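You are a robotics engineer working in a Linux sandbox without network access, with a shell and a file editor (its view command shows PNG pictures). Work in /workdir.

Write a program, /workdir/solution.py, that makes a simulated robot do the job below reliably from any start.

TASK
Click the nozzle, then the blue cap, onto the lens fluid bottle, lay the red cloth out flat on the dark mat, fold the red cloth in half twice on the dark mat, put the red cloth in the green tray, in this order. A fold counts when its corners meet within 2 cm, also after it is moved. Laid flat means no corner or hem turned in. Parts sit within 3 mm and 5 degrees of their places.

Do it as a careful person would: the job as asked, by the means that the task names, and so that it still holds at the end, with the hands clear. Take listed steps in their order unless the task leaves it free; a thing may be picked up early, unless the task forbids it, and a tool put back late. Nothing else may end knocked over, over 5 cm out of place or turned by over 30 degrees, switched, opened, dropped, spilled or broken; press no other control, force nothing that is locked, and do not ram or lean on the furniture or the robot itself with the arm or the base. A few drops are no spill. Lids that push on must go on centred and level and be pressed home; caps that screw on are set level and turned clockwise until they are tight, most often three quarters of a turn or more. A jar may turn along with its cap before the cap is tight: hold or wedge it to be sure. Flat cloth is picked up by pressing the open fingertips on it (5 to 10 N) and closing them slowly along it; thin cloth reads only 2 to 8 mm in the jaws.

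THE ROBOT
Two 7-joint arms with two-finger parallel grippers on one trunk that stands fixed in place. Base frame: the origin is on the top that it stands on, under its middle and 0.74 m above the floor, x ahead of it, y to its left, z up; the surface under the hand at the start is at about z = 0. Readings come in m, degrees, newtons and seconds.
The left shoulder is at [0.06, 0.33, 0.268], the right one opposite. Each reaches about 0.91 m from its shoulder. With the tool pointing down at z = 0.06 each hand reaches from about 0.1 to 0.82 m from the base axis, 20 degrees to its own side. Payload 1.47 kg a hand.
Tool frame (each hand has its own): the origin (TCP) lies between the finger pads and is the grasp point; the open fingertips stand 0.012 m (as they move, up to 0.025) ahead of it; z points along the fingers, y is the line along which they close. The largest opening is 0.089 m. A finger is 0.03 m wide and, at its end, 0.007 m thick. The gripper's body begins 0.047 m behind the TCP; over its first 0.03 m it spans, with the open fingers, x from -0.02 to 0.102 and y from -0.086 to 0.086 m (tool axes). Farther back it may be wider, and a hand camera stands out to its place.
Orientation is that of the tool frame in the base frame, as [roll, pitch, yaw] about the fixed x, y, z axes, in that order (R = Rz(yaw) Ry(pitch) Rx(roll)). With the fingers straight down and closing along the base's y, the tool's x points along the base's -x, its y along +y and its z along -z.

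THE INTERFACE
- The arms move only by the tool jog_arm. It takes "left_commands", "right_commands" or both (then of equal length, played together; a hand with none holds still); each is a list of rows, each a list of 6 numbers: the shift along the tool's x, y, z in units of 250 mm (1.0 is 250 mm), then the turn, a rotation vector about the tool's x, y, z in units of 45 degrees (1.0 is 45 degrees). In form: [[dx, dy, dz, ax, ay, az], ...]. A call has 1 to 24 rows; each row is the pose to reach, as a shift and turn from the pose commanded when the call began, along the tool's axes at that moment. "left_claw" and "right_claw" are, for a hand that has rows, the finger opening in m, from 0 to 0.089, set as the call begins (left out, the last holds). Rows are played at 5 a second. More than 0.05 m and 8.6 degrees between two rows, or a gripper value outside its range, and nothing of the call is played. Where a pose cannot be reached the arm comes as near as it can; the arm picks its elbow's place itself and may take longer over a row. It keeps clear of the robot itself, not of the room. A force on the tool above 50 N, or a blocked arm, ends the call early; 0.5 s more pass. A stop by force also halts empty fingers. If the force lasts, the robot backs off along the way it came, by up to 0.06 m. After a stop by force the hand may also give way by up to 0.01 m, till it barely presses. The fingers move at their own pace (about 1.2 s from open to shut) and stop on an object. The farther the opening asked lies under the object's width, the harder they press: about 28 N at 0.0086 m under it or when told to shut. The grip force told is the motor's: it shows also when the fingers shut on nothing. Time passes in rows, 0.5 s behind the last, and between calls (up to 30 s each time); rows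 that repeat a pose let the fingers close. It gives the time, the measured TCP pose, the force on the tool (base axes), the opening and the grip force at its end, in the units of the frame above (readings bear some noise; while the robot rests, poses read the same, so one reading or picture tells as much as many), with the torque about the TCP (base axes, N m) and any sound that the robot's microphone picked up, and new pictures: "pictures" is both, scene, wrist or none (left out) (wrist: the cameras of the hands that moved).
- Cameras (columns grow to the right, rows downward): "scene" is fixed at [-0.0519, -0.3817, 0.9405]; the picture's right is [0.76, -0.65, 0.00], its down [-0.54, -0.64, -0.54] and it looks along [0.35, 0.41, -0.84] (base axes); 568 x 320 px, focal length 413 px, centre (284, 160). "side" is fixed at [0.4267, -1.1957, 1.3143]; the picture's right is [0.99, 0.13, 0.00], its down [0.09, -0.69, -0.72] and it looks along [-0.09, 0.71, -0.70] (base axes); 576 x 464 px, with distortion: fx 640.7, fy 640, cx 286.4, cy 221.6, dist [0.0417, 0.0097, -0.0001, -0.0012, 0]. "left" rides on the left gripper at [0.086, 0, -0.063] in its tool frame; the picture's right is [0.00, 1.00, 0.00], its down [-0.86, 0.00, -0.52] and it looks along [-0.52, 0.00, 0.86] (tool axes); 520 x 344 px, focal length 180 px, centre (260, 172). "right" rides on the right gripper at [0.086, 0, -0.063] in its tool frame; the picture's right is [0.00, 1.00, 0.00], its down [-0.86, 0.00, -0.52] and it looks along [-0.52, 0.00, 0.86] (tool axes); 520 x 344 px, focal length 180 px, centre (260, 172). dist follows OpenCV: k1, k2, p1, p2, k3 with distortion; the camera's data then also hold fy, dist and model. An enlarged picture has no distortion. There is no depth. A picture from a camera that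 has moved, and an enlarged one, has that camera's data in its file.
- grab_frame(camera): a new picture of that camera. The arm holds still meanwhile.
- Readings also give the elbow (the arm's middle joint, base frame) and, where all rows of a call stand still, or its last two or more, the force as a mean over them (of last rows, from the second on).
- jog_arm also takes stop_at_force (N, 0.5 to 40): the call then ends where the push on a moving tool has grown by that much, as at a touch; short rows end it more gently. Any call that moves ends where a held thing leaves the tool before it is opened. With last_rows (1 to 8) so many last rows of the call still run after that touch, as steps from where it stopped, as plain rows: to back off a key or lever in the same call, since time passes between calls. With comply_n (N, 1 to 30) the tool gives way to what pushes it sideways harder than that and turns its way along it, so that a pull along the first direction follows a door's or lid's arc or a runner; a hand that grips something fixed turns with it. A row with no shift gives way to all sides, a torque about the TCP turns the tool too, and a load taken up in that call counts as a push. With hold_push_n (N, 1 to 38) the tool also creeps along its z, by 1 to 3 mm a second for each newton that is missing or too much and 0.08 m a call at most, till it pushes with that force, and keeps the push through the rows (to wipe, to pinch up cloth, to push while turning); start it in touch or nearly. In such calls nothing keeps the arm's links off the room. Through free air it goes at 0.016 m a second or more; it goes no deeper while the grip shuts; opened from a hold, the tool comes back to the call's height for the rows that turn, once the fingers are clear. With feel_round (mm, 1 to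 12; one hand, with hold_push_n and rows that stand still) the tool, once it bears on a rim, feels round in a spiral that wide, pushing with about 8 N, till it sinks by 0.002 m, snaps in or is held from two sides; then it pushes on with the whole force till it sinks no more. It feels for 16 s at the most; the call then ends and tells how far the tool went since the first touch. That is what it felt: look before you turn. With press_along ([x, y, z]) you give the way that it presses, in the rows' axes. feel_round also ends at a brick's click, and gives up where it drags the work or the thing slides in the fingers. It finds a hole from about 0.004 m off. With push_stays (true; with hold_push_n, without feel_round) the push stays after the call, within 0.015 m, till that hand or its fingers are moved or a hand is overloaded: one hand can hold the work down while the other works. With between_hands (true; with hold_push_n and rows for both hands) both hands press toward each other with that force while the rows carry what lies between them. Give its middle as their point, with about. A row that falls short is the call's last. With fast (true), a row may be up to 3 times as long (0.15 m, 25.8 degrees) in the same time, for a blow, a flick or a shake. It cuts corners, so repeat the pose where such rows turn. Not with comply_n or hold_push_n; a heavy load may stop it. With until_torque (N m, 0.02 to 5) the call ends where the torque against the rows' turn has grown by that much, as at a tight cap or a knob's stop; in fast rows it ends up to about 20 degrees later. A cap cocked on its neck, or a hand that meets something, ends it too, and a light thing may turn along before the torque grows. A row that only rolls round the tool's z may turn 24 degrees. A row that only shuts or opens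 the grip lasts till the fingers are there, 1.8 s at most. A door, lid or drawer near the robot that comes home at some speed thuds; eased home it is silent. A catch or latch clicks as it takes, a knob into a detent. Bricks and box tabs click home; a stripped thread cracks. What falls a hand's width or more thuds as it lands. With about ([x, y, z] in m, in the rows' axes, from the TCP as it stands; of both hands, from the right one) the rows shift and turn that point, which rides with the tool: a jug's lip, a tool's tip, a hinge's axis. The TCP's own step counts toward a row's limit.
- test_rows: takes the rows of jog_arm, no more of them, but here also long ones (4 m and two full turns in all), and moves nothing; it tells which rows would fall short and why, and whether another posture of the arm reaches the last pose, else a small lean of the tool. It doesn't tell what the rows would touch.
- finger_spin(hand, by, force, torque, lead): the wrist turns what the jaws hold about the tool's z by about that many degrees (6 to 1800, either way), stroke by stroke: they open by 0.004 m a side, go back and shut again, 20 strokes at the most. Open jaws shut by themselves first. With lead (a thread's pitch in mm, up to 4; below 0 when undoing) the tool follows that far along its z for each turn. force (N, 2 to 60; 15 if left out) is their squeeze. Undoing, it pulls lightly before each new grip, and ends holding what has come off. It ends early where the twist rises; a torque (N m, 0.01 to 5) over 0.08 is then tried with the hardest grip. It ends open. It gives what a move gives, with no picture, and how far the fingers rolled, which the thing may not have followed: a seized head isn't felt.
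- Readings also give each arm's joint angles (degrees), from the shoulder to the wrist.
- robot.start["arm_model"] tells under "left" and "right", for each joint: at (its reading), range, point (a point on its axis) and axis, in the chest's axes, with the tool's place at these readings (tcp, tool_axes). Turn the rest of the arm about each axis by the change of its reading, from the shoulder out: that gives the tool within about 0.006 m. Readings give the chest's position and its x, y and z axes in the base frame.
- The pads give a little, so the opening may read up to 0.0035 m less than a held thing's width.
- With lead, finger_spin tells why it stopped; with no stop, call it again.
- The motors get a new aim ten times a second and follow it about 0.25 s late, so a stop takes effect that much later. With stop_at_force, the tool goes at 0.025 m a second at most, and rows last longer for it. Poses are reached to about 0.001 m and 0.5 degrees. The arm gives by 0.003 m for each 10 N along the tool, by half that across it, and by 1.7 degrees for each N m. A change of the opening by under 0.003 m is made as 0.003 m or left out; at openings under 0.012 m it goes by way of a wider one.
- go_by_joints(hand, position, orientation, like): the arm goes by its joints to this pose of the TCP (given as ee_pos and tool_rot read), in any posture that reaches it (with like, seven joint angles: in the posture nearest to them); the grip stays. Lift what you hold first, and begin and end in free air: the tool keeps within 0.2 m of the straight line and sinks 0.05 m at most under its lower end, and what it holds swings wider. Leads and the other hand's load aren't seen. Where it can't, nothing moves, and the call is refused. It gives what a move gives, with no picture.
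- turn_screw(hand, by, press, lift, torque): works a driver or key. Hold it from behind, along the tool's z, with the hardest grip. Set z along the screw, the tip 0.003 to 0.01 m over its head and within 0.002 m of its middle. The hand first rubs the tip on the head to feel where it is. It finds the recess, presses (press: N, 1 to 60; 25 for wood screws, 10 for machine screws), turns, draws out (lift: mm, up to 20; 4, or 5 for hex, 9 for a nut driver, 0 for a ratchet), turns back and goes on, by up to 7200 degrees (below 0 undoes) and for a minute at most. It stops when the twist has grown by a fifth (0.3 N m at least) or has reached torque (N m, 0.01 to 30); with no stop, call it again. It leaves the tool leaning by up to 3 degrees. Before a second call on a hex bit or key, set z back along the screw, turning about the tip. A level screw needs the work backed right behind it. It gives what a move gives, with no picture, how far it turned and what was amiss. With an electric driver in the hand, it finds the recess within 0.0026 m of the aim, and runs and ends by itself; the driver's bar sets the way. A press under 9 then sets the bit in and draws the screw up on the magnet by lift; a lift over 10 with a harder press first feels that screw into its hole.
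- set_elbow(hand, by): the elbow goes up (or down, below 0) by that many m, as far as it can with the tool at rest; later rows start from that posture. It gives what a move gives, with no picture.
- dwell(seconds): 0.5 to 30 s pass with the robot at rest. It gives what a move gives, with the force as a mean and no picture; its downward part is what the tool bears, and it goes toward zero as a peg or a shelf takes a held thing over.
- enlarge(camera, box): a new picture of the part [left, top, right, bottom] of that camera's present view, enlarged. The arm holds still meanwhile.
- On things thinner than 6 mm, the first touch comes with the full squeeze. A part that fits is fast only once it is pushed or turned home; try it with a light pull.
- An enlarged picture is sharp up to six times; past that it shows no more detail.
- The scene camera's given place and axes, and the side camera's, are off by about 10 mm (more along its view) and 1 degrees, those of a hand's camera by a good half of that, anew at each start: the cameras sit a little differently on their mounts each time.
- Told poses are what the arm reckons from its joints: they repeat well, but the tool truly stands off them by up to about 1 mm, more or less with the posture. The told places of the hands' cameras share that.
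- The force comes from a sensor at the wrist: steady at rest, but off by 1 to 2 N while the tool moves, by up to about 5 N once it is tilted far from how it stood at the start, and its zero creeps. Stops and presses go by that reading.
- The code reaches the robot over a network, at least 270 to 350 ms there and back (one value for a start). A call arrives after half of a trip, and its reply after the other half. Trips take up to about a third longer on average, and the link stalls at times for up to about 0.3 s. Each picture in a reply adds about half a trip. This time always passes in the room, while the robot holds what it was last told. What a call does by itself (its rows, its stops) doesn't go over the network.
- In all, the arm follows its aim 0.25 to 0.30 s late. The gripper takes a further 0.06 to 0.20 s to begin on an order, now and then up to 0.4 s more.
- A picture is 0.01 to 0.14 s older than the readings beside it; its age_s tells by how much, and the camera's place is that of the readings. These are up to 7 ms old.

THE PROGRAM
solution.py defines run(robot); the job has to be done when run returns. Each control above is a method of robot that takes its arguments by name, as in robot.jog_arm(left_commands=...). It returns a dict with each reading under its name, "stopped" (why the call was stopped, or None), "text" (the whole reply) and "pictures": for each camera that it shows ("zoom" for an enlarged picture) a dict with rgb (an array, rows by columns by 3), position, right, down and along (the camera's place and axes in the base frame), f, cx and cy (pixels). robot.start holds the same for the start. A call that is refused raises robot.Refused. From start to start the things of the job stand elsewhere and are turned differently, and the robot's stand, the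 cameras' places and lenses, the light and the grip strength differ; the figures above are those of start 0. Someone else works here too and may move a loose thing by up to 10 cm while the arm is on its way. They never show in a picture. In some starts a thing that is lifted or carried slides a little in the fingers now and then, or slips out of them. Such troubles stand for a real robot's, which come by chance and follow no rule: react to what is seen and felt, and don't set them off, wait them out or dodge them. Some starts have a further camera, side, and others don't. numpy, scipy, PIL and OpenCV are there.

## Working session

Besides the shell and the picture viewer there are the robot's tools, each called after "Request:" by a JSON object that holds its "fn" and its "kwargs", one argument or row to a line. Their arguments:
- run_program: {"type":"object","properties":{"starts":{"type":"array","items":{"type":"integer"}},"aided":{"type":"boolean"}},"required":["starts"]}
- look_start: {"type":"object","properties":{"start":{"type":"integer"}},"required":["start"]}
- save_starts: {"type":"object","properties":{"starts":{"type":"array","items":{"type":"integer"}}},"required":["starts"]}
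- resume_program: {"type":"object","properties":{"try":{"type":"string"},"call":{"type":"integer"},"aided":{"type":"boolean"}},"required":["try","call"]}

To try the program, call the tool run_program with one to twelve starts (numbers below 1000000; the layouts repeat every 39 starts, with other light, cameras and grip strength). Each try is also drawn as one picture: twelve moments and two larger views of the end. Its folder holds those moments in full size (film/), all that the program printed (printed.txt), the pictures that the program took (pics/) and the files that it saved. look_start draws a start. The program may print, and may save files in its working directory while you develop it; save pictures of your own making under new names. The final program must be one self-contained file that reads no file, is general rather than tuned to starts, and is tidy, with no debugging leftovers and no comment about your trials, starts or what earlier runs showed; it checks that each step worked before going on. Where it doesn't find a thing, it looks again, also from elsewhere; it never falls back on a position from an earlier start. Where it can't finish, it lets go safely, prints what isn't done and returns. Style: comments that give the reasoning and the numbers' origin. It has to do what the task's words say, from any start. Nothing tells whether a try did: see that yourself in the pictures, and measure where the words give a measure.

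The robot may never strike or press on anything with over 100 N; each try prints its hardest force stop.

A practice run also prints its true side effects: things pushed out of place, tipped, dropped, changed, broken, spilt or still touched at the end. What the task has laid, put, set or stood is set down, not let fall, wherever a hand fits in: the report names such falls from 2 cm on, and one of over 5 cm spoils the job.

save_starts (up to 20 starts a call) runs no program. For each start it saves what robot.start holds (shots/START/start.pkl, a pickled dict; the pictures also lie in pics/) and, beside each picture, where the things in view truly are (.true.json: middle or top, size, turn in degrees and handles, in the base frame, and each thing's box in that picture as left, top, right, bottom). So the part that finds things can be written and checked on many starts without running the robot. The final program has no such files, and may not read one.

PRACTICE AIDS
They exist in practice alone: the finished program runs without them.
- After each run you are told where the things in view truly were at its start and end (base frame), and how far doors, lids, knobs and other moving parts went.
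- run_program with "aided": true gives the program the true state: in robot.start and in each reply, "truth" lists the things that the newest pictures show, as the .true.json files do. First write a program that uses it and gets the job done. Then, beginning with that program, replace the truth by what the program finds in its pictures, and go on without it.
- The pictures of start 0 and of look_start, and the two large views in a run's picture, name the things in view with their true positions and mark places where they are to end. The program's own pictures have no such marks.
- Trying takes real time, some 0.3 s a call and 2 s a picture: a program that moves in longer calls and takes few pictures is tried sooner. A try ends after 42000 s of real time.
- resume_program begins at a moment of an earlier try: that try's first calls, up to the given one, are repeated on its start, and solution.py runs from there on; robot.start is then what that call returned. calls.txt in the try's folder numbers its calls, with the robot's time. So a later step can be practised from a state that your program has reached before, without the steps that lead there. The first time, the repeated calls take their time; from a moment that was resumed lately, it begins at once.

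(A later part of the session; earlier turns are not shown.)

```bash
cd /workdir && cat dev/main.py dev/cloth.py dev/clothsee.py dev/hooks.py
```

```text
def cloth_into_tray(bench, done):
    """Lay the cloth flat, fold it and stow it. A fold that comes out askew is opened and made anew."""
    flattener, folder = Flattener(bench), Folder(bench)
    for _ in range(10):
        del done[2:]
        shape = flattener.lay_flat(folder.loose)
        done.append(STEPS[2])
        result(folder, shape, "flat")  #DEV
        try:
            shape = folder.fold_twice(shape)
            shape = trials(folder, shape)  #DEV
            done.append(STEPS[3])
            folder.stow(shape)
            return done.append(STEPS[4])
        except Setback as setback:
            print("Trying again:", setback)
    raise Failed("the cloth's corners would not meet")


def clear_hands(bench):
    """Set down whatever a hand still holds, and take both hands up and aside."""
    for hand in HANDS:
        try:
            if 0.0006 < bench.opening(hand) < 0.03:
                bench.touch(hand, bench.aim[hand])
                bench.stay([hand], 2, claw=0.045)
            bench.rise([hand], max(CLEAR, bench.aim[hand].z))
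        except bench.robot.Refused as refusal:
            print(f"The {hand} hand can't rise: {refusal}")
    for hand in HANDS:
        bench.park(hand)


STEPS = ("click the nozzle onto the bottle", "click the blue cap on", "lay the cloth out flat",
         "fold the cloth twice", "put the cloth in the tray")


def run(robot):
    robot = Spy(robot)  #DEV
    bench, done = Bench(robot), []
    try:
        bench.survey()
        assembler = Assembler(bench)
        for part, step in zip((NOZZLE, CAP), STEPS):
            if skip_assembly(bench): done.append(step); continue  #DEV
            assembler.fit(part)
            check(assembler, "DONE")  #DEV
            done.append(step)
        # The search for the cloth begins on the right hand's side of the table.
        bench.room.things["cloth"] = bench.room.mat.middle + (-0.1, -0.45)
        cloth_into_tray(bench, done)
    except (Failed, robot.Refused) as problem:
        print(f"Stopped: {problem}. Not done: {'; '.join(STEPS[len(done):])}.")
    except Exception: LOG("EXC", traceback.format_exc()); print("BUG")  #DEV
    clear_hands(bench)
    finish(bench)  #DEV

# The cloth bends in lengths of about 15 mm. Fingers set this far apart raise a sharp ridge even when
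# they stand 7 mm off; from 50 mm a piece may wedge flat across the jaws, and at 34 mm none rises.
RIDGE = 0.043


def midpoint(poses):
    return np.mean([pose.xy for pose in poses.values()], axis=0)


def bearing(poses):
    """Azimuth of the line from the right hand to the left; for one hand, that of the ridge in its jaws."""
    if len(poses) == 1:
        return 45 + wrap(next(iter(poses.values())).yaw - 45, 180)
    return azimuth(poses["left"].xy - poses["right"].xy)


def width(poses):
    return dist(poses["left"].xy, poses["right"].xy)


def carried(poses, middle, z, turn=0.0, wider=0.0):
    """Two hands moved as one body: turned about their middle, which goes to a new place."""
    spin = np.array([heading(turn), left_of(heading(turn))]).T
    offsets = {hand: spin @ (pose.xy - midpoint(poses)) for hand, pose in poses.items()}
    return {hand: Pose(middle + offsets[hand] + unit(offsets[hand]) * wider / 2, z, pose.yaw + turn, spin @ pose.lean)
            for hand, pose in poses.items()}


def tipped(pose, lean, height):
    """The hand leant further about its fingertips, which go to this height."""
    leant = pose.but(lean=pose.lean + lean)
    p = np.array([*(pose.p + FINGERTIP * pose.R[:, 2])[:2], height]) - FINGERTIP * leant.R[:, 2]
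    return leant.but(xy=p, z=p[2])


def upright(poses):
    """The hands stood up straight over their fingertips."""
    return {hand: pose.but(xy=pose.xy + FINGERTIP * pose.R[:2, 2], lean=(0, 0)) for hand, pose in poses.items()}


def swung(grips, middle, height, turn=0.0, tilt=0.0, slope=0.0):
    """Hands that took hold of a ridge on the table, moved as one body by the middle of their fingertips.

    The ridge slopes down toward its right end, tilts back about its level line and turns about the vertical.
    """
    line, pivot = bearing(grips), np.append(midpoint(upright(grips)), 0)
    R = Rotation.from_euler("z", line + turn, degrees=True) * Rotation.from_euler("zyx", [-line, -slope, tilt], degrees=True)
    return {hand: Pose.from_matrix(np.append(middle, height) + R.apply(pose.p - pivot), R.as_matrix() @ pose.R, pose.yaw + turn)
            for hand, pose in grips.items()}


def eased(poses):
    """The poses, leant as far as the arms need to reach them and to keep clear of each other."""
    poses = {hand: within_reach(hand, pose) for hand, pose in poses.items()}
    if len(poses) < 2:
        return poses
    # It is the wrist of the arm that is stretched out the more that can keep back.
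    hand = "right" if arm_radius("right", poses["right"].xy) > arm_radius("left", poses["left"].xy) - 0.15 else "left"
    pose, other = poses[hand], body(OTHER[hand], poses[OTHER[hand]])
    way = heading(arm_azimuth(hand, pose.xy) + (25 if hand == "right" else -10))
    for lean in range(0, 25, 3):
        leant = tipped(pose, way * lean, pose.z + FINGERTIP * pose.R[2, 2])
        if gap(other, body(hand, leant)) > (0.008 if hand == "right" else 0.025):
            break
    return {**poses, hand: leant}


def above(poses):
    """Where hands come to their grips and leave them: high over them, and close hands 6 cm farther apart."""
    if len(poses) == 2:
        return eased(carried(poses, midpoint(poses), CLEAR, wider=np.clip(0.27 - width(poses), 0, 0.06)))
    return {hand: within_reach(hand, pose.but(z=CLEAR)) for hand, pose in poses.items()}


def by_hand(steps):
    """A list of steps, each with a pose for every hand at work, as a list of poses for each hand."""
    steps = [eased(step) for step in steps]
    return {hand: [step[hand] for step in steps] for hand in steps[0]}


def strain(poses):
    """A small cost for leaning and for wrists far from the middle of their range, in m of room."""
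    return sum(np.linalg.norm(pose.lean) / 5000 + abs(pose.yaw - arm_azimuth(hand, pose.xy)) / 100000
               for hand, pose in poses.items())


class ClothWork:
    """What all work on the cloth needs: seeing it, pinching it and letting it go."""

    def __init__(self, bench):
        self.bench, self.room = bench, bench.room
        self.trail = []

    def view(self, tag=""):
        """The cloth's shape, from above and enlarged."""
        bench, mat = self.bench, self.room.mat
        around = self.room.things["cloth"]
        for turn in (20, -25, 70, 0):
            hand = "right" if around[1] < mat.middle[1] - 0.24 else "left"
            yaw = arm_azimuth(hand, around) + (turn if hand == "left" else -turn)
            picture = bench.look(hand, around, 0.42, yaw)
            shape = find_cloth(picture, mat, around, 0.4, 0.002)
            if shape is None:
                around = mat.middle if hand == "right" else mat.middle - (0.1, 0.45)
                continue
            around = self.room.things["cloth"] = shape.middle
            if shape.whole:
                break
        if shape is None:
            raise Failed("the red cloth is nowhere in sight")
        picture = bench.close_up(hand, picture, at_height(shape.line, 0.002))
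        shape = find_cloth(picture, mat, shape.middle, 0.26) or shape
        label(self, shape, picture, hand, tag)  #DEV
        return shape

    def hover(self, poses):
        """Bring the hands over their grips, first the one with the freer way; a hand with none waits aside."""
        bench, over = self.bench, above(poses)

        def room(hand):
            return gap(body(hand, over[hand]), body(OTHER[hand], bench.aim[OTHER[hand]]))

        for hand in HANDS:
            if hand not in poses or (len(poses) == 2 and max(map(room, HANDS)) < 0.08):
                bench.park(hand)
        if not all(bench.go(hand, over[hand]) for hand in sorted(over, key=room, reverse=True)):
            raise Setback("a hand could not get over the cloth")

    def set_on(self, poses, opening, thickness=0.012):
        """Set the fingertips, opened so far, on the cloth."""
        low = {hand: pose.but(z=0.05) for hand, pose in poses.items()}
        self.bench.move(low, claw=opening, rest=1)
        if self.shortfall(low) > 0.008:
            self.withdraw(poses)
            raise Setback("a hand could not get down to the cloth")
        for hand, pose in poses.items():
            self.bench.touch(hand, pose, thickness)
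        self.trail = [{hand: self.bench.aim[hand].but(z=0.05) for hand in HANDS}]

    def shortfall(self, poses):
        return max(dist(self.bench.aim[hand].p, pose.p) for hand, pose in poses.items())

    def carry(self, steps, **options):
        """Take the held cloth through these steps. If the arms can't, it goes back the way it came and is let go."""
        self.bench.move(by_hand(steps), **options)
        off = [self.shortfall(eased(step)) for step in steps]
        if off[-1] < 0.012:
            self.trail += steps
            return
        back = [{hand: step[hand] for hand in steps[0]} for step in self.trail + steps[:int(np.argmin(off))]][::-1]
        self.bench.move(by_hand(back), speed=0.12)
        self.unpinch(list(steps[0]))
        raise Setback("the arms could not go all the way with the cloth")

    def nip(self, poses, opening, push, rows):
        """Set the open fingertips on the cloth, press for so many rows, and shut them; returns the hands that hold it."""
        self.set_on(poses, opening)
        if rows:
            self.bench.stay(poses, rows, hold_push_n=push)
        self.bench.stay(poses, 2, hold_push_n=push, claw=0.0055)
        return self.shut(poses)

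    def pinch(self, poses, layered=False):
        """Pinch up the cloth under each hand; returns the hands that hold it.

        A hand that gets nothing tries once more: wider, firmer and a little farther in. Where the
        cloth lies in layers, a hand tries until it has the top one alone; a firm push favours that.
        """
        held = self.nip(poses, 0.045, 6, 0)
        empty = {hand: pose.but(xy=pose.xy + 0.007 * unit(self.room.things["cloth"] - pose.xy))
                 for hand, pose in poses.items() if hand not in held}
        if empty:
            self.nip(empty, 0.06, 9, 2)
        for _ in range(4 * layered):
            thick = {hand: pose for hand, pose in poses.items() if not self.holds_one_layer(hand)}
            if thick:
                self.let_out(thick, opening=0.049)
                self.nip(thick, 0.045, 12, 3)
        return self.holding(poses)

    def draw_in(self, poses, push, steps=3, start=RIDGE, stop=0.0055):
        """Close the fingers in steps along the cloth, under a push that has built up before."""
        for opening in np.linspace(start, stop, steps + 1)[1:]:
            self.bench.move({hand: pose.but(z=self.bench.aim[hand].z) for hand, pose in poses.items()},
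                            rest=1, hold_push_n=push, claw=opening)

    def shut(self, hands):
        self.bench.stay(hands, claw=0.0)
        self.bench.shift(hands, up=0.02, speed=0.1, rest=1)
        LOG("PINCH", [(h, self.bench.opening(h), self.bench.reading[h + "_grasp_force"]) for h in hands])  #DEV
        return self.holding(hands)

    def holding(self, hands):
        # One layer of cloth reads about 1 mm in the jaws.
        return [hand for hand in hands if self.bench.opening(hand) > 0.0006]

    def holds_one_layer(self, hand):
        return 0.0006 < self.bench.opening(hand) < 1.12 * self.room.ridge

    def let_out(self, hands, way=(0.0, 0.0), opening=0.055):
        """Open under a light push, the rear finger standing still: that draws the ridge out flat again."""
        bench, goals = self.bench, {}
        bench.move({hand: bench.aim[hand].but(z=FINGERTIP + 0.005) for hand in hands}, speed=0.1)
        bench.stay(hands, 2, hold_push_n=5)
        for hand in hands:
            pose = bench.aim[hand]
            jaws = heading(pose.yaw + 90)
            goals[hand] = pose.but(xy=pose.xy + jaws * 0.45 * opening * np.clip(1.6 * jaws @ way, -1, 1))
        bench.move(goals, speed=0.03, rest=2, claw=opening, hold_push_n=5)

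    def unpinch(self, hands, way=(0.0, 0.0)):
        self.let_out(hands, way)
        self.withdraw(hands)

    def withdraw(self, hands):
        self.bench.shift(hands, up=0.04, speed=0.1)
        self.bench.move(above({hand: self.bench.aim[hand] for hand in hands}), claw=OPEN)

    def grip_room(self, poses):
        """The least room that the hands have at these grips and on their way down; a hand with none waits aside."""
        waiting = self.bench.parking
        room = self.room.margin({**waiting, **poses})
        return min(room, self.room.margin({**waiting, **above(poses)}) + 0.005) if room > -0.01 else room

    def path_room(self, steps):
        """The least room that the hands, and the cloth that hangs between them, have along a path."""
        room = []
        for step in steps:
            line = np.linspace(step["left"].xy, step["right"].xy, 12)
            near = np.linalg.norm(line - self.room.things["bottle"], axis=1).min()
            room += [self.room.margin(eased(step)), near - 0.05 if step["left"].z < 0.35 else 1]
        return min(room)

SIDE = 0.29     # the cloth is a square of this side as it lies,
TAUT = 0.296    # and of this with its ripples pulled out
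DIAGONAL = SIDE * np.sqrt(2)


class Tip:
    """A point where the cloth's outline turns outward sharply."""

    def __init__(self, shape, index):
        line, count = shape.line, len(shape.line)
        self.index = index
        fits = []
        for way in (1, -1):
            arm = line[(index + way * np.arange(3, 15)) % count]
            middle = arm.mean(axis=0)
            axis = np.linalg.svd(arm - middle)[2][0]
            fits.append((middle, axis * np.sign(axis @ (arm[-1] - arm[0]))))
        (p, a), (q, b) = fits
        self.arms = (a, b)
        self.angle = float(np.degrees(np.arccos(np.clip(a @ b, -1, 1))))
        self.inward = unit(a + b + 0.01 * left_of(a - b))
        self.xy = line[index]
        apex = p + a * np.linalg.lstsq(np.c_[a, -b], q - p, rcond=None)[0][0]
        if dist(apex, self.xy) < 0.005:
            self.xy = apex
        # The odds of a true corner lying flat fall with the sheen and with the angle's distance from
        # a right one (a logistic fit on tips whose kind was known).
        odds = np.exp(-2.7 - min(abs(self.angle - 88), 40) / 19) / (self.sheen(shape) + 0.005)
        self.chance = odds / (1 + odds)
        self.square = 72 < self.angle < 108 and self.chance > 0.3
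        self.turned_in = 0.0    # how much of each hem is folded away, if this is a dog-eared corner

    def sheen(self, shape):
        """How pale the rim is near the tip: a fold shines where it turns down, a hem doesn't."""
        near = (self.index + np.arange(-14, 15)) % len(shape.line)
        inward = np.array([unit(left_of(shape.line[(k + 2) % len(shape.line)] - shape.line[k - 2])) for k in near])
< truncated lines 329-371 >
...the outline best."""
        box = Rectangle.around(self.line).corners()
        corners = box
        for _ in range(2):
            along = np.roll(corners, -1, axis=0) - corners
            length = np.maximum(np.linalg.norm(along, axis=1), 1e-6)
            offset = self.line[:, None] - corners
            share = np.sum(offset * along, axis=2) / length ** 2
            away = np.abs(offset[..., 0] * along[:, 1] - offset[..., 1] * along[:, 0]) / length
            fits = []
            for side in range(4):
                points = self.line[(away.argmin(axis=1) == side) & (np.abs(share[:, side] - 0.5) < 0.4)]
                if len(points) < 10:
                    return box
                fits.append(cv2.fitLine((points * 1000).astype(np.float32), cv2.DIST_HUBER, 1.0, 0.01, 0.01)[:, 0])
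            corners = np.array([(a[2:] + a[:2] * np.linalg.lstsq(np.c_[a[:2], -b[:2]], b[2:] - a[2:], rcond=None)[0][0])
                                for a, b in zip(np.roll(fits, 1, axis=0), fits)], float) / 1000
            if np.abs(corners - box).max() > 0.05:
                return box
        return corners

    def corner_angle(self, corner):
        """The sharpest angle that the outline makes near a corner, over 24 mm to either side."""
        ahead, behind = np.roll(self.line, -12, axis=0) - self.line, np.roll(self.line, 12, axis=0) - self.line
        angles = np.degrees(np.arctan2(ahead[:, 0] * behind[:, 1] - ahead[:, 1] * behind[:, 0], np.sum(ahead * behind, axis=1)))
        away = np.linalg.norm(self.line - corner, axis=1)
        return float(np.min(angles[away < away.min() + 0.03] % 360))

    def corner_tip(self, k):
        """A corner of the open cloth as a tip; one that is turned in is put where it should be."""
        tip = Tip(self, np.argmin(np.linalg.norm(self.line - self.corners[k], axis=1)))
        tip.k = "c%d" % k  #DEV
        if not tip.square or self.ears[k]:
            tip.angle, tip.square, tip.chance = 90.0, True, min(tip.chance, 0.3)
            tip.arms = tuple(unit(self.corners[(k + step) % 4] - self.corners[k]) for step in (1, -1))
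        if self.ears[k]:
            tip.xy, tip.turned_in = self.corners[k], min(self.missing[k] * np.sqrt(2), 0.045)
        return tip

    def is_strip(self, slack):
        """Whether the cloth is folded once, neatly. Corners 2 cm apart make the strip 1 cm wider or longer."""
        return 0.143 - slack < self.box[0] < 0.1575 + slack and 0.282 - slack < self.box[1] < 0.3105 + slack

    def is_packet(self, slack):
        """Whether the cloth is folded twice, neatly.

        A layer that is off sticks out and leaves a corner of the box around the packet bare: by about
        11 mm when the cloth's corners are 2 cm apart.
        """
        bare = -min(map(self.depth, Rectangle.around(self.line).corners()))
        return 0.1455 - slack < self.box[0] and self.box[1] < 0.158 + slack and bare < 0.0075 + slack

    def follow(self, tip, way):
        """Indices of the outline's points from a tip on, counterclockwise (way 1) or clockwise (-1)."""
        return (tip.index + way * np.arange(150)) % len(self.line)

    def straight_run(self, tip, way):
        """How far from a tip the outline stays within 8 mm of a straight line."""
        points = self.line[self.follow(tip, way)] - tip.xy
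        bent = (k for k in range(10, 150) if np.abs(points[:k] @ left_of(unit(points[k]))).max() > 0.008)
        return float(np.linalg.norm(points[next(bent, -1)]))

    def lane(self, side, share):
        """The ends of a line right across the cloth, from the opposite side to a place along this one."""
        a, b, c, d = np.roll(self.corners, -side, axis=0)
        return d + (c - d) * share, a + (b - a) * share

    def side_middle(self, side):
        """The middle of a side's own length. What the side falls short by lies in its ripples."""
        a, b = np.roll(self.outermost, -side, axis=0)[:2]
        way = unit(b - a)
        ripples = [self.roughness(end + left_of(way) * 0.012 + unit(other - end) * 0.012, (a + b) / 2 + left_of(way) * 0.012) ** 2
                   for end, other in ((a, b), (b, a))]
        return (a + b) / 2 + way * max(TAUT - dist(a, b), 0) / 2 * (ripples[1] - ripples[0]) / (sum(ripples) + 1e-6)

    def middle_line(self, side):
        """The ends of the line that halves the cloth, from the opposite side to this one."""
        start, end = self.side_middle(side + 2), self.side_middle(side)
        return [start + unit(end - start) * run for run in self.span(start, end)]

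    def span(self, start, end):
        """How far from `start` toward `end` the cloth begins and ends, in a band 4 mm wide."""
        way, offsets = unit(end - start), self.line - start
        runs = (offsets @ way)[np.abs(offsets @ left_of(way)) < 0.002]
        return (runs.min(), runs.max()) if len(runs) else (0.0, 0.0)

    def roughness(self, start, end):
        """How much the cloth's shading varies along a line; ridges and loose hems raise it."""
        light = np.log(self.plan.sample(np.linspace(start, end, 30)[None])[0, :, 0] + 5)
        return float(np.abs(np.diff(ndimage.gaussian_filter1d(light, 1))).sum())

    def depth(self, xy):
        """How far inside the outline a point lies (below 0: outside)."""
        return cv2.pointPolygonTest((self.line * 1000).astype(np.float32), tuple(np.asarray(xy) * 1000.0), True) / 1000


def find_cloth(picture, mat, around, reach, step=0.001, z=0.002):
    """The largest red patch near a place, or None. Other clothes lie left of the mat and don't count."""
    plan = Plan(picture, np.asarray(around) - reach, np.asarray(around) + reach, step, z)
    rgb = cv2.GaussianBlur(plan.rgb, (0, 0), 0.7)
    red = redness(rgb) * plan.seen
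    patches = blobs(cv2.morphologyEx((red > 0.2).astype(np.uint8), cv2.MORPH_OPEN, disc(2)))
    core = next((patch for patch in itertools.islice(patches, 3)
                 if np.all(plan.place(np.argwhere(patch).mean(axis=0)[::-1]) < mat.middle + 0.28)), None)
    if core is None or core.sum() * step ** 2 < 0.004:
        return None
    mask = red > 0.5 * np.median(red[core])
    # Where the cloth slopes away from the camera it shines pale pink, while the table is yellowish.
    r, g, b = np.moveaxis(rgb, -1, 0)
    pink = (r - g - np.abs(g - b) > 0.06 * r) & (g > 1.2 * np.median(g[core])) & plan.seen
    mask |= pink & (ndimage.distance_transform_edt(~mask) * step < 0.008)
    mask = cv2.morphologyEx(mask.astype(np.uint8), cv2.MORPH_CLOSE, disc(2))
    return Shape(plan, ndimage.binary_fill_holes(next(m for m in blobs(mask) if (m & core).any())))
# dev hooks (work with and without truth)
class Var:
    def __init__(s): s.rng=np.random.default_rng(0); s.now={}; s.k={}
    def pick(s,name,opts):
        v=opts[int(s.rng.integers(len(opts)))]; s.now[name]=v; LOG('PICK',name,v); return v
    def turn(s,name,opts):
        k=s.k[name]=s.k.get(name,s.seed)+1; s.now[name]=opts[k%len(opts)]; LOG('PICK',name,s.now[name]); OUT.append('<%s>'%'ABCDEFGH'[k%len(opts)]); return s.now[name]
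V=Var(); DATA=[]; COUNT=[0]; OUT=[]; ORDER=[None,0,None]; PEEK=[0]; LASTFLAT=[0]
def spread_of(C): return max(dist(a,b) for a in C for b in C)
def aided(b): return 'red cloth' in b.robot.truth
def skip_assembly(b):
    V.seed=SEEDS.get(variant(b.robot),variant(b.robot)); V.rng=np.random.default_rng(variant(b.robot)); LOG('VARIANT',variant(b.robot))
    if ASSEMBLE or not aided(b): return False
    b.room.things['bottle']=np.array(b.robot.truth['lens fluid bottle']['centre'][:2]); return True
def again(b): return aided(b) and b.reading['time']<AGAIN_UNTIL
def finish(b): pickle.dump(DATA,open('data.pkl','wb')); print(*OUT,'t%.0f'%b.reading['time'])
def result(w,sh,tag):
    if tag=='flat': OUT.append('| flat%d'%(COUNT[0]-LASTFLAT[0])); LOG('STAGE flat'); return
    LASTFLAT[0]=COUNT[0]; ok=sh.is_strip(0) if tag in('strip','again') else sh.is_packet(0); sp=-1
    if aided(w.bench): D=sorted(dist(sh.C[i],sh.C[j]) for i in range(4) for j in range(i)); sp=1000*(D[1] if tag in('strip','again') else D[-1])
    LOG('STAGE',tag,'spread %.0f'%sp,ok,'box',(sh.box*1000).round(1),'miss %.1f'%(1000*sh.missing.max())); OUT.append('%s%.0f%s'%(tag[0].upper(),sp,'' if ok else '!'))
def label(w,sh,pic,hand,tag):
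    b=w.bench; COUNT[0]+=1; t=b.robot.truth.get('red cloth') or dict(own_corners=np.zeros((4,3)),lies_open=0,top_z=0); C=np.array(t['own_corners'])
    for tip in sh.tips:
        d=np.linalg.norm(C[:,:2]-tip.xy,axis=1); tip.k=int(np.argmin(d)) if d.min()<0.011 else None
    LOG('LOOK',COUNT[0],tag,'call',b.robot.n,'t',b.reading['time'],'area %.3f'%(sh.area/SIDE**2),'open',t['lies_open'],'top',t['top_z'],'sides',(sh.sides*1000).round(),'miss',(sh.missing*1000).round(),'d',[round(dist(C[i],C[j])*1000) for i,j in ((0,1),(1,2),(2,3),(3,0),(0,2),(1,3))],[(tp.k,round(tp.angle)) for tp in sh.tips],'hems',(sh.hems*1000).round())
    DATA.append(dict(tag=tag,n=COUNT[0],pic=pic.data,mount=b.mounts[hand],truth=t,mid=sh.middle))
    im=np.ascontiguousarray(np.clip(sh.plan.rgb,0,255).astype(np.uint8)[::-1,:,::-1]); w=V; w.im=im; w.plan=sh.plan; w.name=f'v_{COUNT[0]:02d}{tag}.jpg'; sh.C=C
    for q in C: x,y=sh.plan.cell(q[:2]).astype(int); cv2.circle(im,(x,len(im)-1-y),3,(0,255,255),-1)
    cv2.putText(im,'%.2f'%(t['lies_open'] or sh.area/.296**2),(420,40),0,1.1,(255,255,255),2); cv2.imwrite(w.name,im)
    if tag=='flat' and b.reading['time']>UNTIL: raise Failed('time')
def mark(w,pts,note=''):
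    w=V
    for p in pts: x,y=w.plan.cell(p).astype(int); cv2.circle(w.im,(x,len(w.im)-1-y),8,(255,255,0),2)
    cv2.putText(w.im,note,(10,505),0,1.1,(255,255,255),2); cv2.imwrite(w.name,w.im)
def sort_corners(w,sh,poses):
    if not aided(w.bench): return
    u=heading(bearing(poses)); e=-left_of(u); C=sh.C[:,:2]-midpoint(poses)
    if len(poses)==2: ORDER[0]=ORDER[2]=sorted(range(4),key=lambda k:(C[k]@u<0,C[k]@e<0)); ORDER[1]=1   # frontL backL frontR backR
    else: bottom=(ORDER[2][0],ORDER[2][2]); ORDER[0]=sorted(range(4),key=lambda k:(C[k]@e<0,(k not in bottom)==(C[k]@e>0))); ORDER[1]=2
    LOG('OFF before',ORDER[1],'e',(C[ORDER[0]]@e*1000).round().astype(int).tolist(),'u',(C[ORDER[0]]@u*1000).round().astype(int).tolist())
def offsets(w,tag,way):
    b=w.bench
    if not aided(b): return
    b.note(b.robot.grab_frame(camera='scene')); t=b.robot.truth['red cloth']; C=np.array(t['own_corners'])[ORDER[0]]; P=C[:,:2]-(b.aim['right'].xy if tag[0]=='c' else midpoint(b.aim))
    sp=spread_of(C) if ORDER[1]==2 else max(dist(C[0],C[1]),dist(C[2],C[3]))
    LOG('OFF',tag,ORDER[1],'e',(P@way*1000).round().astype(int).tolist(),'u',(P@left_of(way)*1000).round().astype(int).tolist(),'z',(C[:,2]*1000).round().astype(int).tolist(),'top',t['top_z'],'spread',round(sp*1000))
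def peek(w,tag,hand='right'):
    b=w.bench
    if not aided(b): return
    pic=b.picture(hand); pose=b.measured(hand)
    box=pose.p+np.array(list(itertools.product((0.015,),(-0.055,0.055),(-0.012,0.075))))@pose.R.T
    z=b.close_up(hand,pic,box,0); PEEK[0]+=1; cv2.imwrite(f'p_{PEEK[0]:03d}_{tag}.jpg',z.rgb[:,:,::-1])
    DATA.append(dict(tag='peek_'+tag,n=PEEK[0],pic=z.data,mount=b.mounts[hand],truth=b.robot.truth['red cloth'],pose=(pose.p,pose.R)))
SEEDS={}; ASSEMBLE=False; AGAIN_UNTIL=0; UNTIL=1e9

LAYS={'A':((0.235,0.165,0),(0.225,0.135,0),(0.16,0.115,0),(0.065,0.03,1),(0.022,0.003,1)),
      'B':((0.235,0.165,1),(0.225,0.13,1),(0.16,0.11,1),(0.065,0.03,1),(0.022,0.003,1)),
      'C':((0.235,0.165,1.6),(0.225,0.125,1.6),(0.16,0.105,1.6),(0.065,0.03,1.35),(0.022,0.003,1)),
      'D':((0.26,0.165,1),(0.25,0.128,1),(0.15,0.118,1),(0.065,0.03,1),(0.022,0.003,1)),
      'E':((0.235,0.165,0),(0.225,0.135,0),(0.16,0.12,0),(0.145,0.11,1.6),(0.065,0.03,1.35),(0.022,0.003,1))}
TRIALS=''; V.now['lay']='B'
def lay_variant(th):
    L=LAYS['A' if th<0.01 else V.now['lay']]; return [(a,h+th*(k>=len(L)-2),t) for k,(a,h,t) in enumerate(L)]
def trial_lays(fo,poses,ridge,end,th,tilt,hang0):
    b=fo.bench
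    if not (TRIALS and aided(b) and ORDER[1]==2): return hang0
    way=heading(ridge-90); keep=V.now['lay']; fo.carry(hang0,speed=0.1,turn=25,rest=2); k=V.seed%len(TRIALS)
    for name in TRIALS[k:]+TRIALS[:k]:
        V.now['lay']=name; hang,lay,brush=fo.fold_path(poses,ridge,end,th,tilt); room=fo.path_room(lay)
        if room<0 or not b.can_go(by_hand(lay)): LOG('LAY',name,'no room %.3f'%room); continue
        fo.carry(lay[:1],speed=0.1,turn=25,rest=3); offsets(fo,'h'+name,way); fo.carry(lay[1:],speed=0.12,turn=30,rest=1); offsets(fo,'l'+name,way)
        fo.carry([carried(hang[-1],end-way*0.05,0.11),carried(hang[-1],end-way*0.08,0.20),hang[-1]],speed=0.12,turn=30,rest=2)
    V.now['lay']=keep; return hang0[-1:]
def probe_data(fo,shape,depths):
    b=fo.bench
    for corner in fo.loose:
        d=unit(corner-shape.middle); k=int(np.argmin(np.linalg.norm(shape.corners-corner,axis=1)))
        e,u=unit(shape.corners[k]-shape.corners[k-1]),unit(shape.corners[k]-shape.corners[(k+1)%4]); d=unit(e+u)
        near=shape.line[np.linalg.norm(shape.line-corner,axis=1)<0.06]; tip=np.linalg.solve(np.array([e,u]),[(near@e).max(),(near@u).max()])
        C=sorted(shape.C,key=lambda q:dist(q[:2],tip))[:4//len(fo.loose)]
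        opts=[]
        for hand,flip in itertools.product(HANDS,(90,-90)):
            P=[by_fingertips(hand,tip-d*(c/1414-0.007),azimuth(d)+flip) for c in depths]
            opts.append((min(min(fo.grip_room({hand:p}) for p in P),0.01)-10*strain({hand:P[0]}),hand,P))
        room,hand,P=max(opts,key=lambda o:o[0])
        if room<-0.003: LOG('PROBE no room'); continue
        fo.hover({hand:P[0]}); b.move({hand:P[0].but(z=0.045)},claw=0.0,rest=3); out=[]
        for c,p in zip(depths,P):
            b.move({hand:p.but(z=0.04)},speed=0.08,rest=1); b.touch(hand,p); r=[c]
            for F in (0,3,8):
                b.stay([hand],4,**(dict(hold_push_n=F) if F else {})); r+=[float(round(b.measured(hand).z*1000,1)),float(round(b.force(hand)[2],1))]
            out.append(tuple(r)); b.shift([hand],up=0.016,speed=0.08)
        LOG('PROBE',hand,'lean',P[0].lean.round(),'in',[(round(1000*(tip-q[:2])@e),round(1000*(tip-q[:2])@u)) for q in C],'z',out); fo.withdraw([hand])
def redo(b): return False
def corners(b): b.note(b.robot.grab_frame(camera='scene')); return np.array(b.robot.truth['red cloth']['own_corners'])[ORDER[0]]
RELAYS=2; FORCE=False
def lag(fo,grip,tag,line):
    b=fo.bench; hand,=grip
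    if not aided(b): return
    C=corners(b); D=(C-C.mean(axis=0))*1000; f=lambda v:' '.join('%3.0f'%x for x in v); u=D[:,:2]@heading(line); tip=b.aim[hand].p+FINGERTIP*b.aim[hand].R[:,2]; o=1000*(C.mean(axis=0)-tip)
    LOG('ST %-6s way %s | u %s | z %s | OI %3.0f FB %3.0f %3.0f | ptp %2.0f spread %2.0f | at %3.0f %3.0f w %.0f'%(tag,f(D[:,:2]@heading(line-90)),f(u),f(D[:,2]),u[0]+u[3],u[1]-u[2],u[0]-u[3],np.ptp(u),1000*spread_of(C),o[:2]@heading(line),o[2],b.opening(hand)*1e4))
def trials(fo,shape): return shape
```

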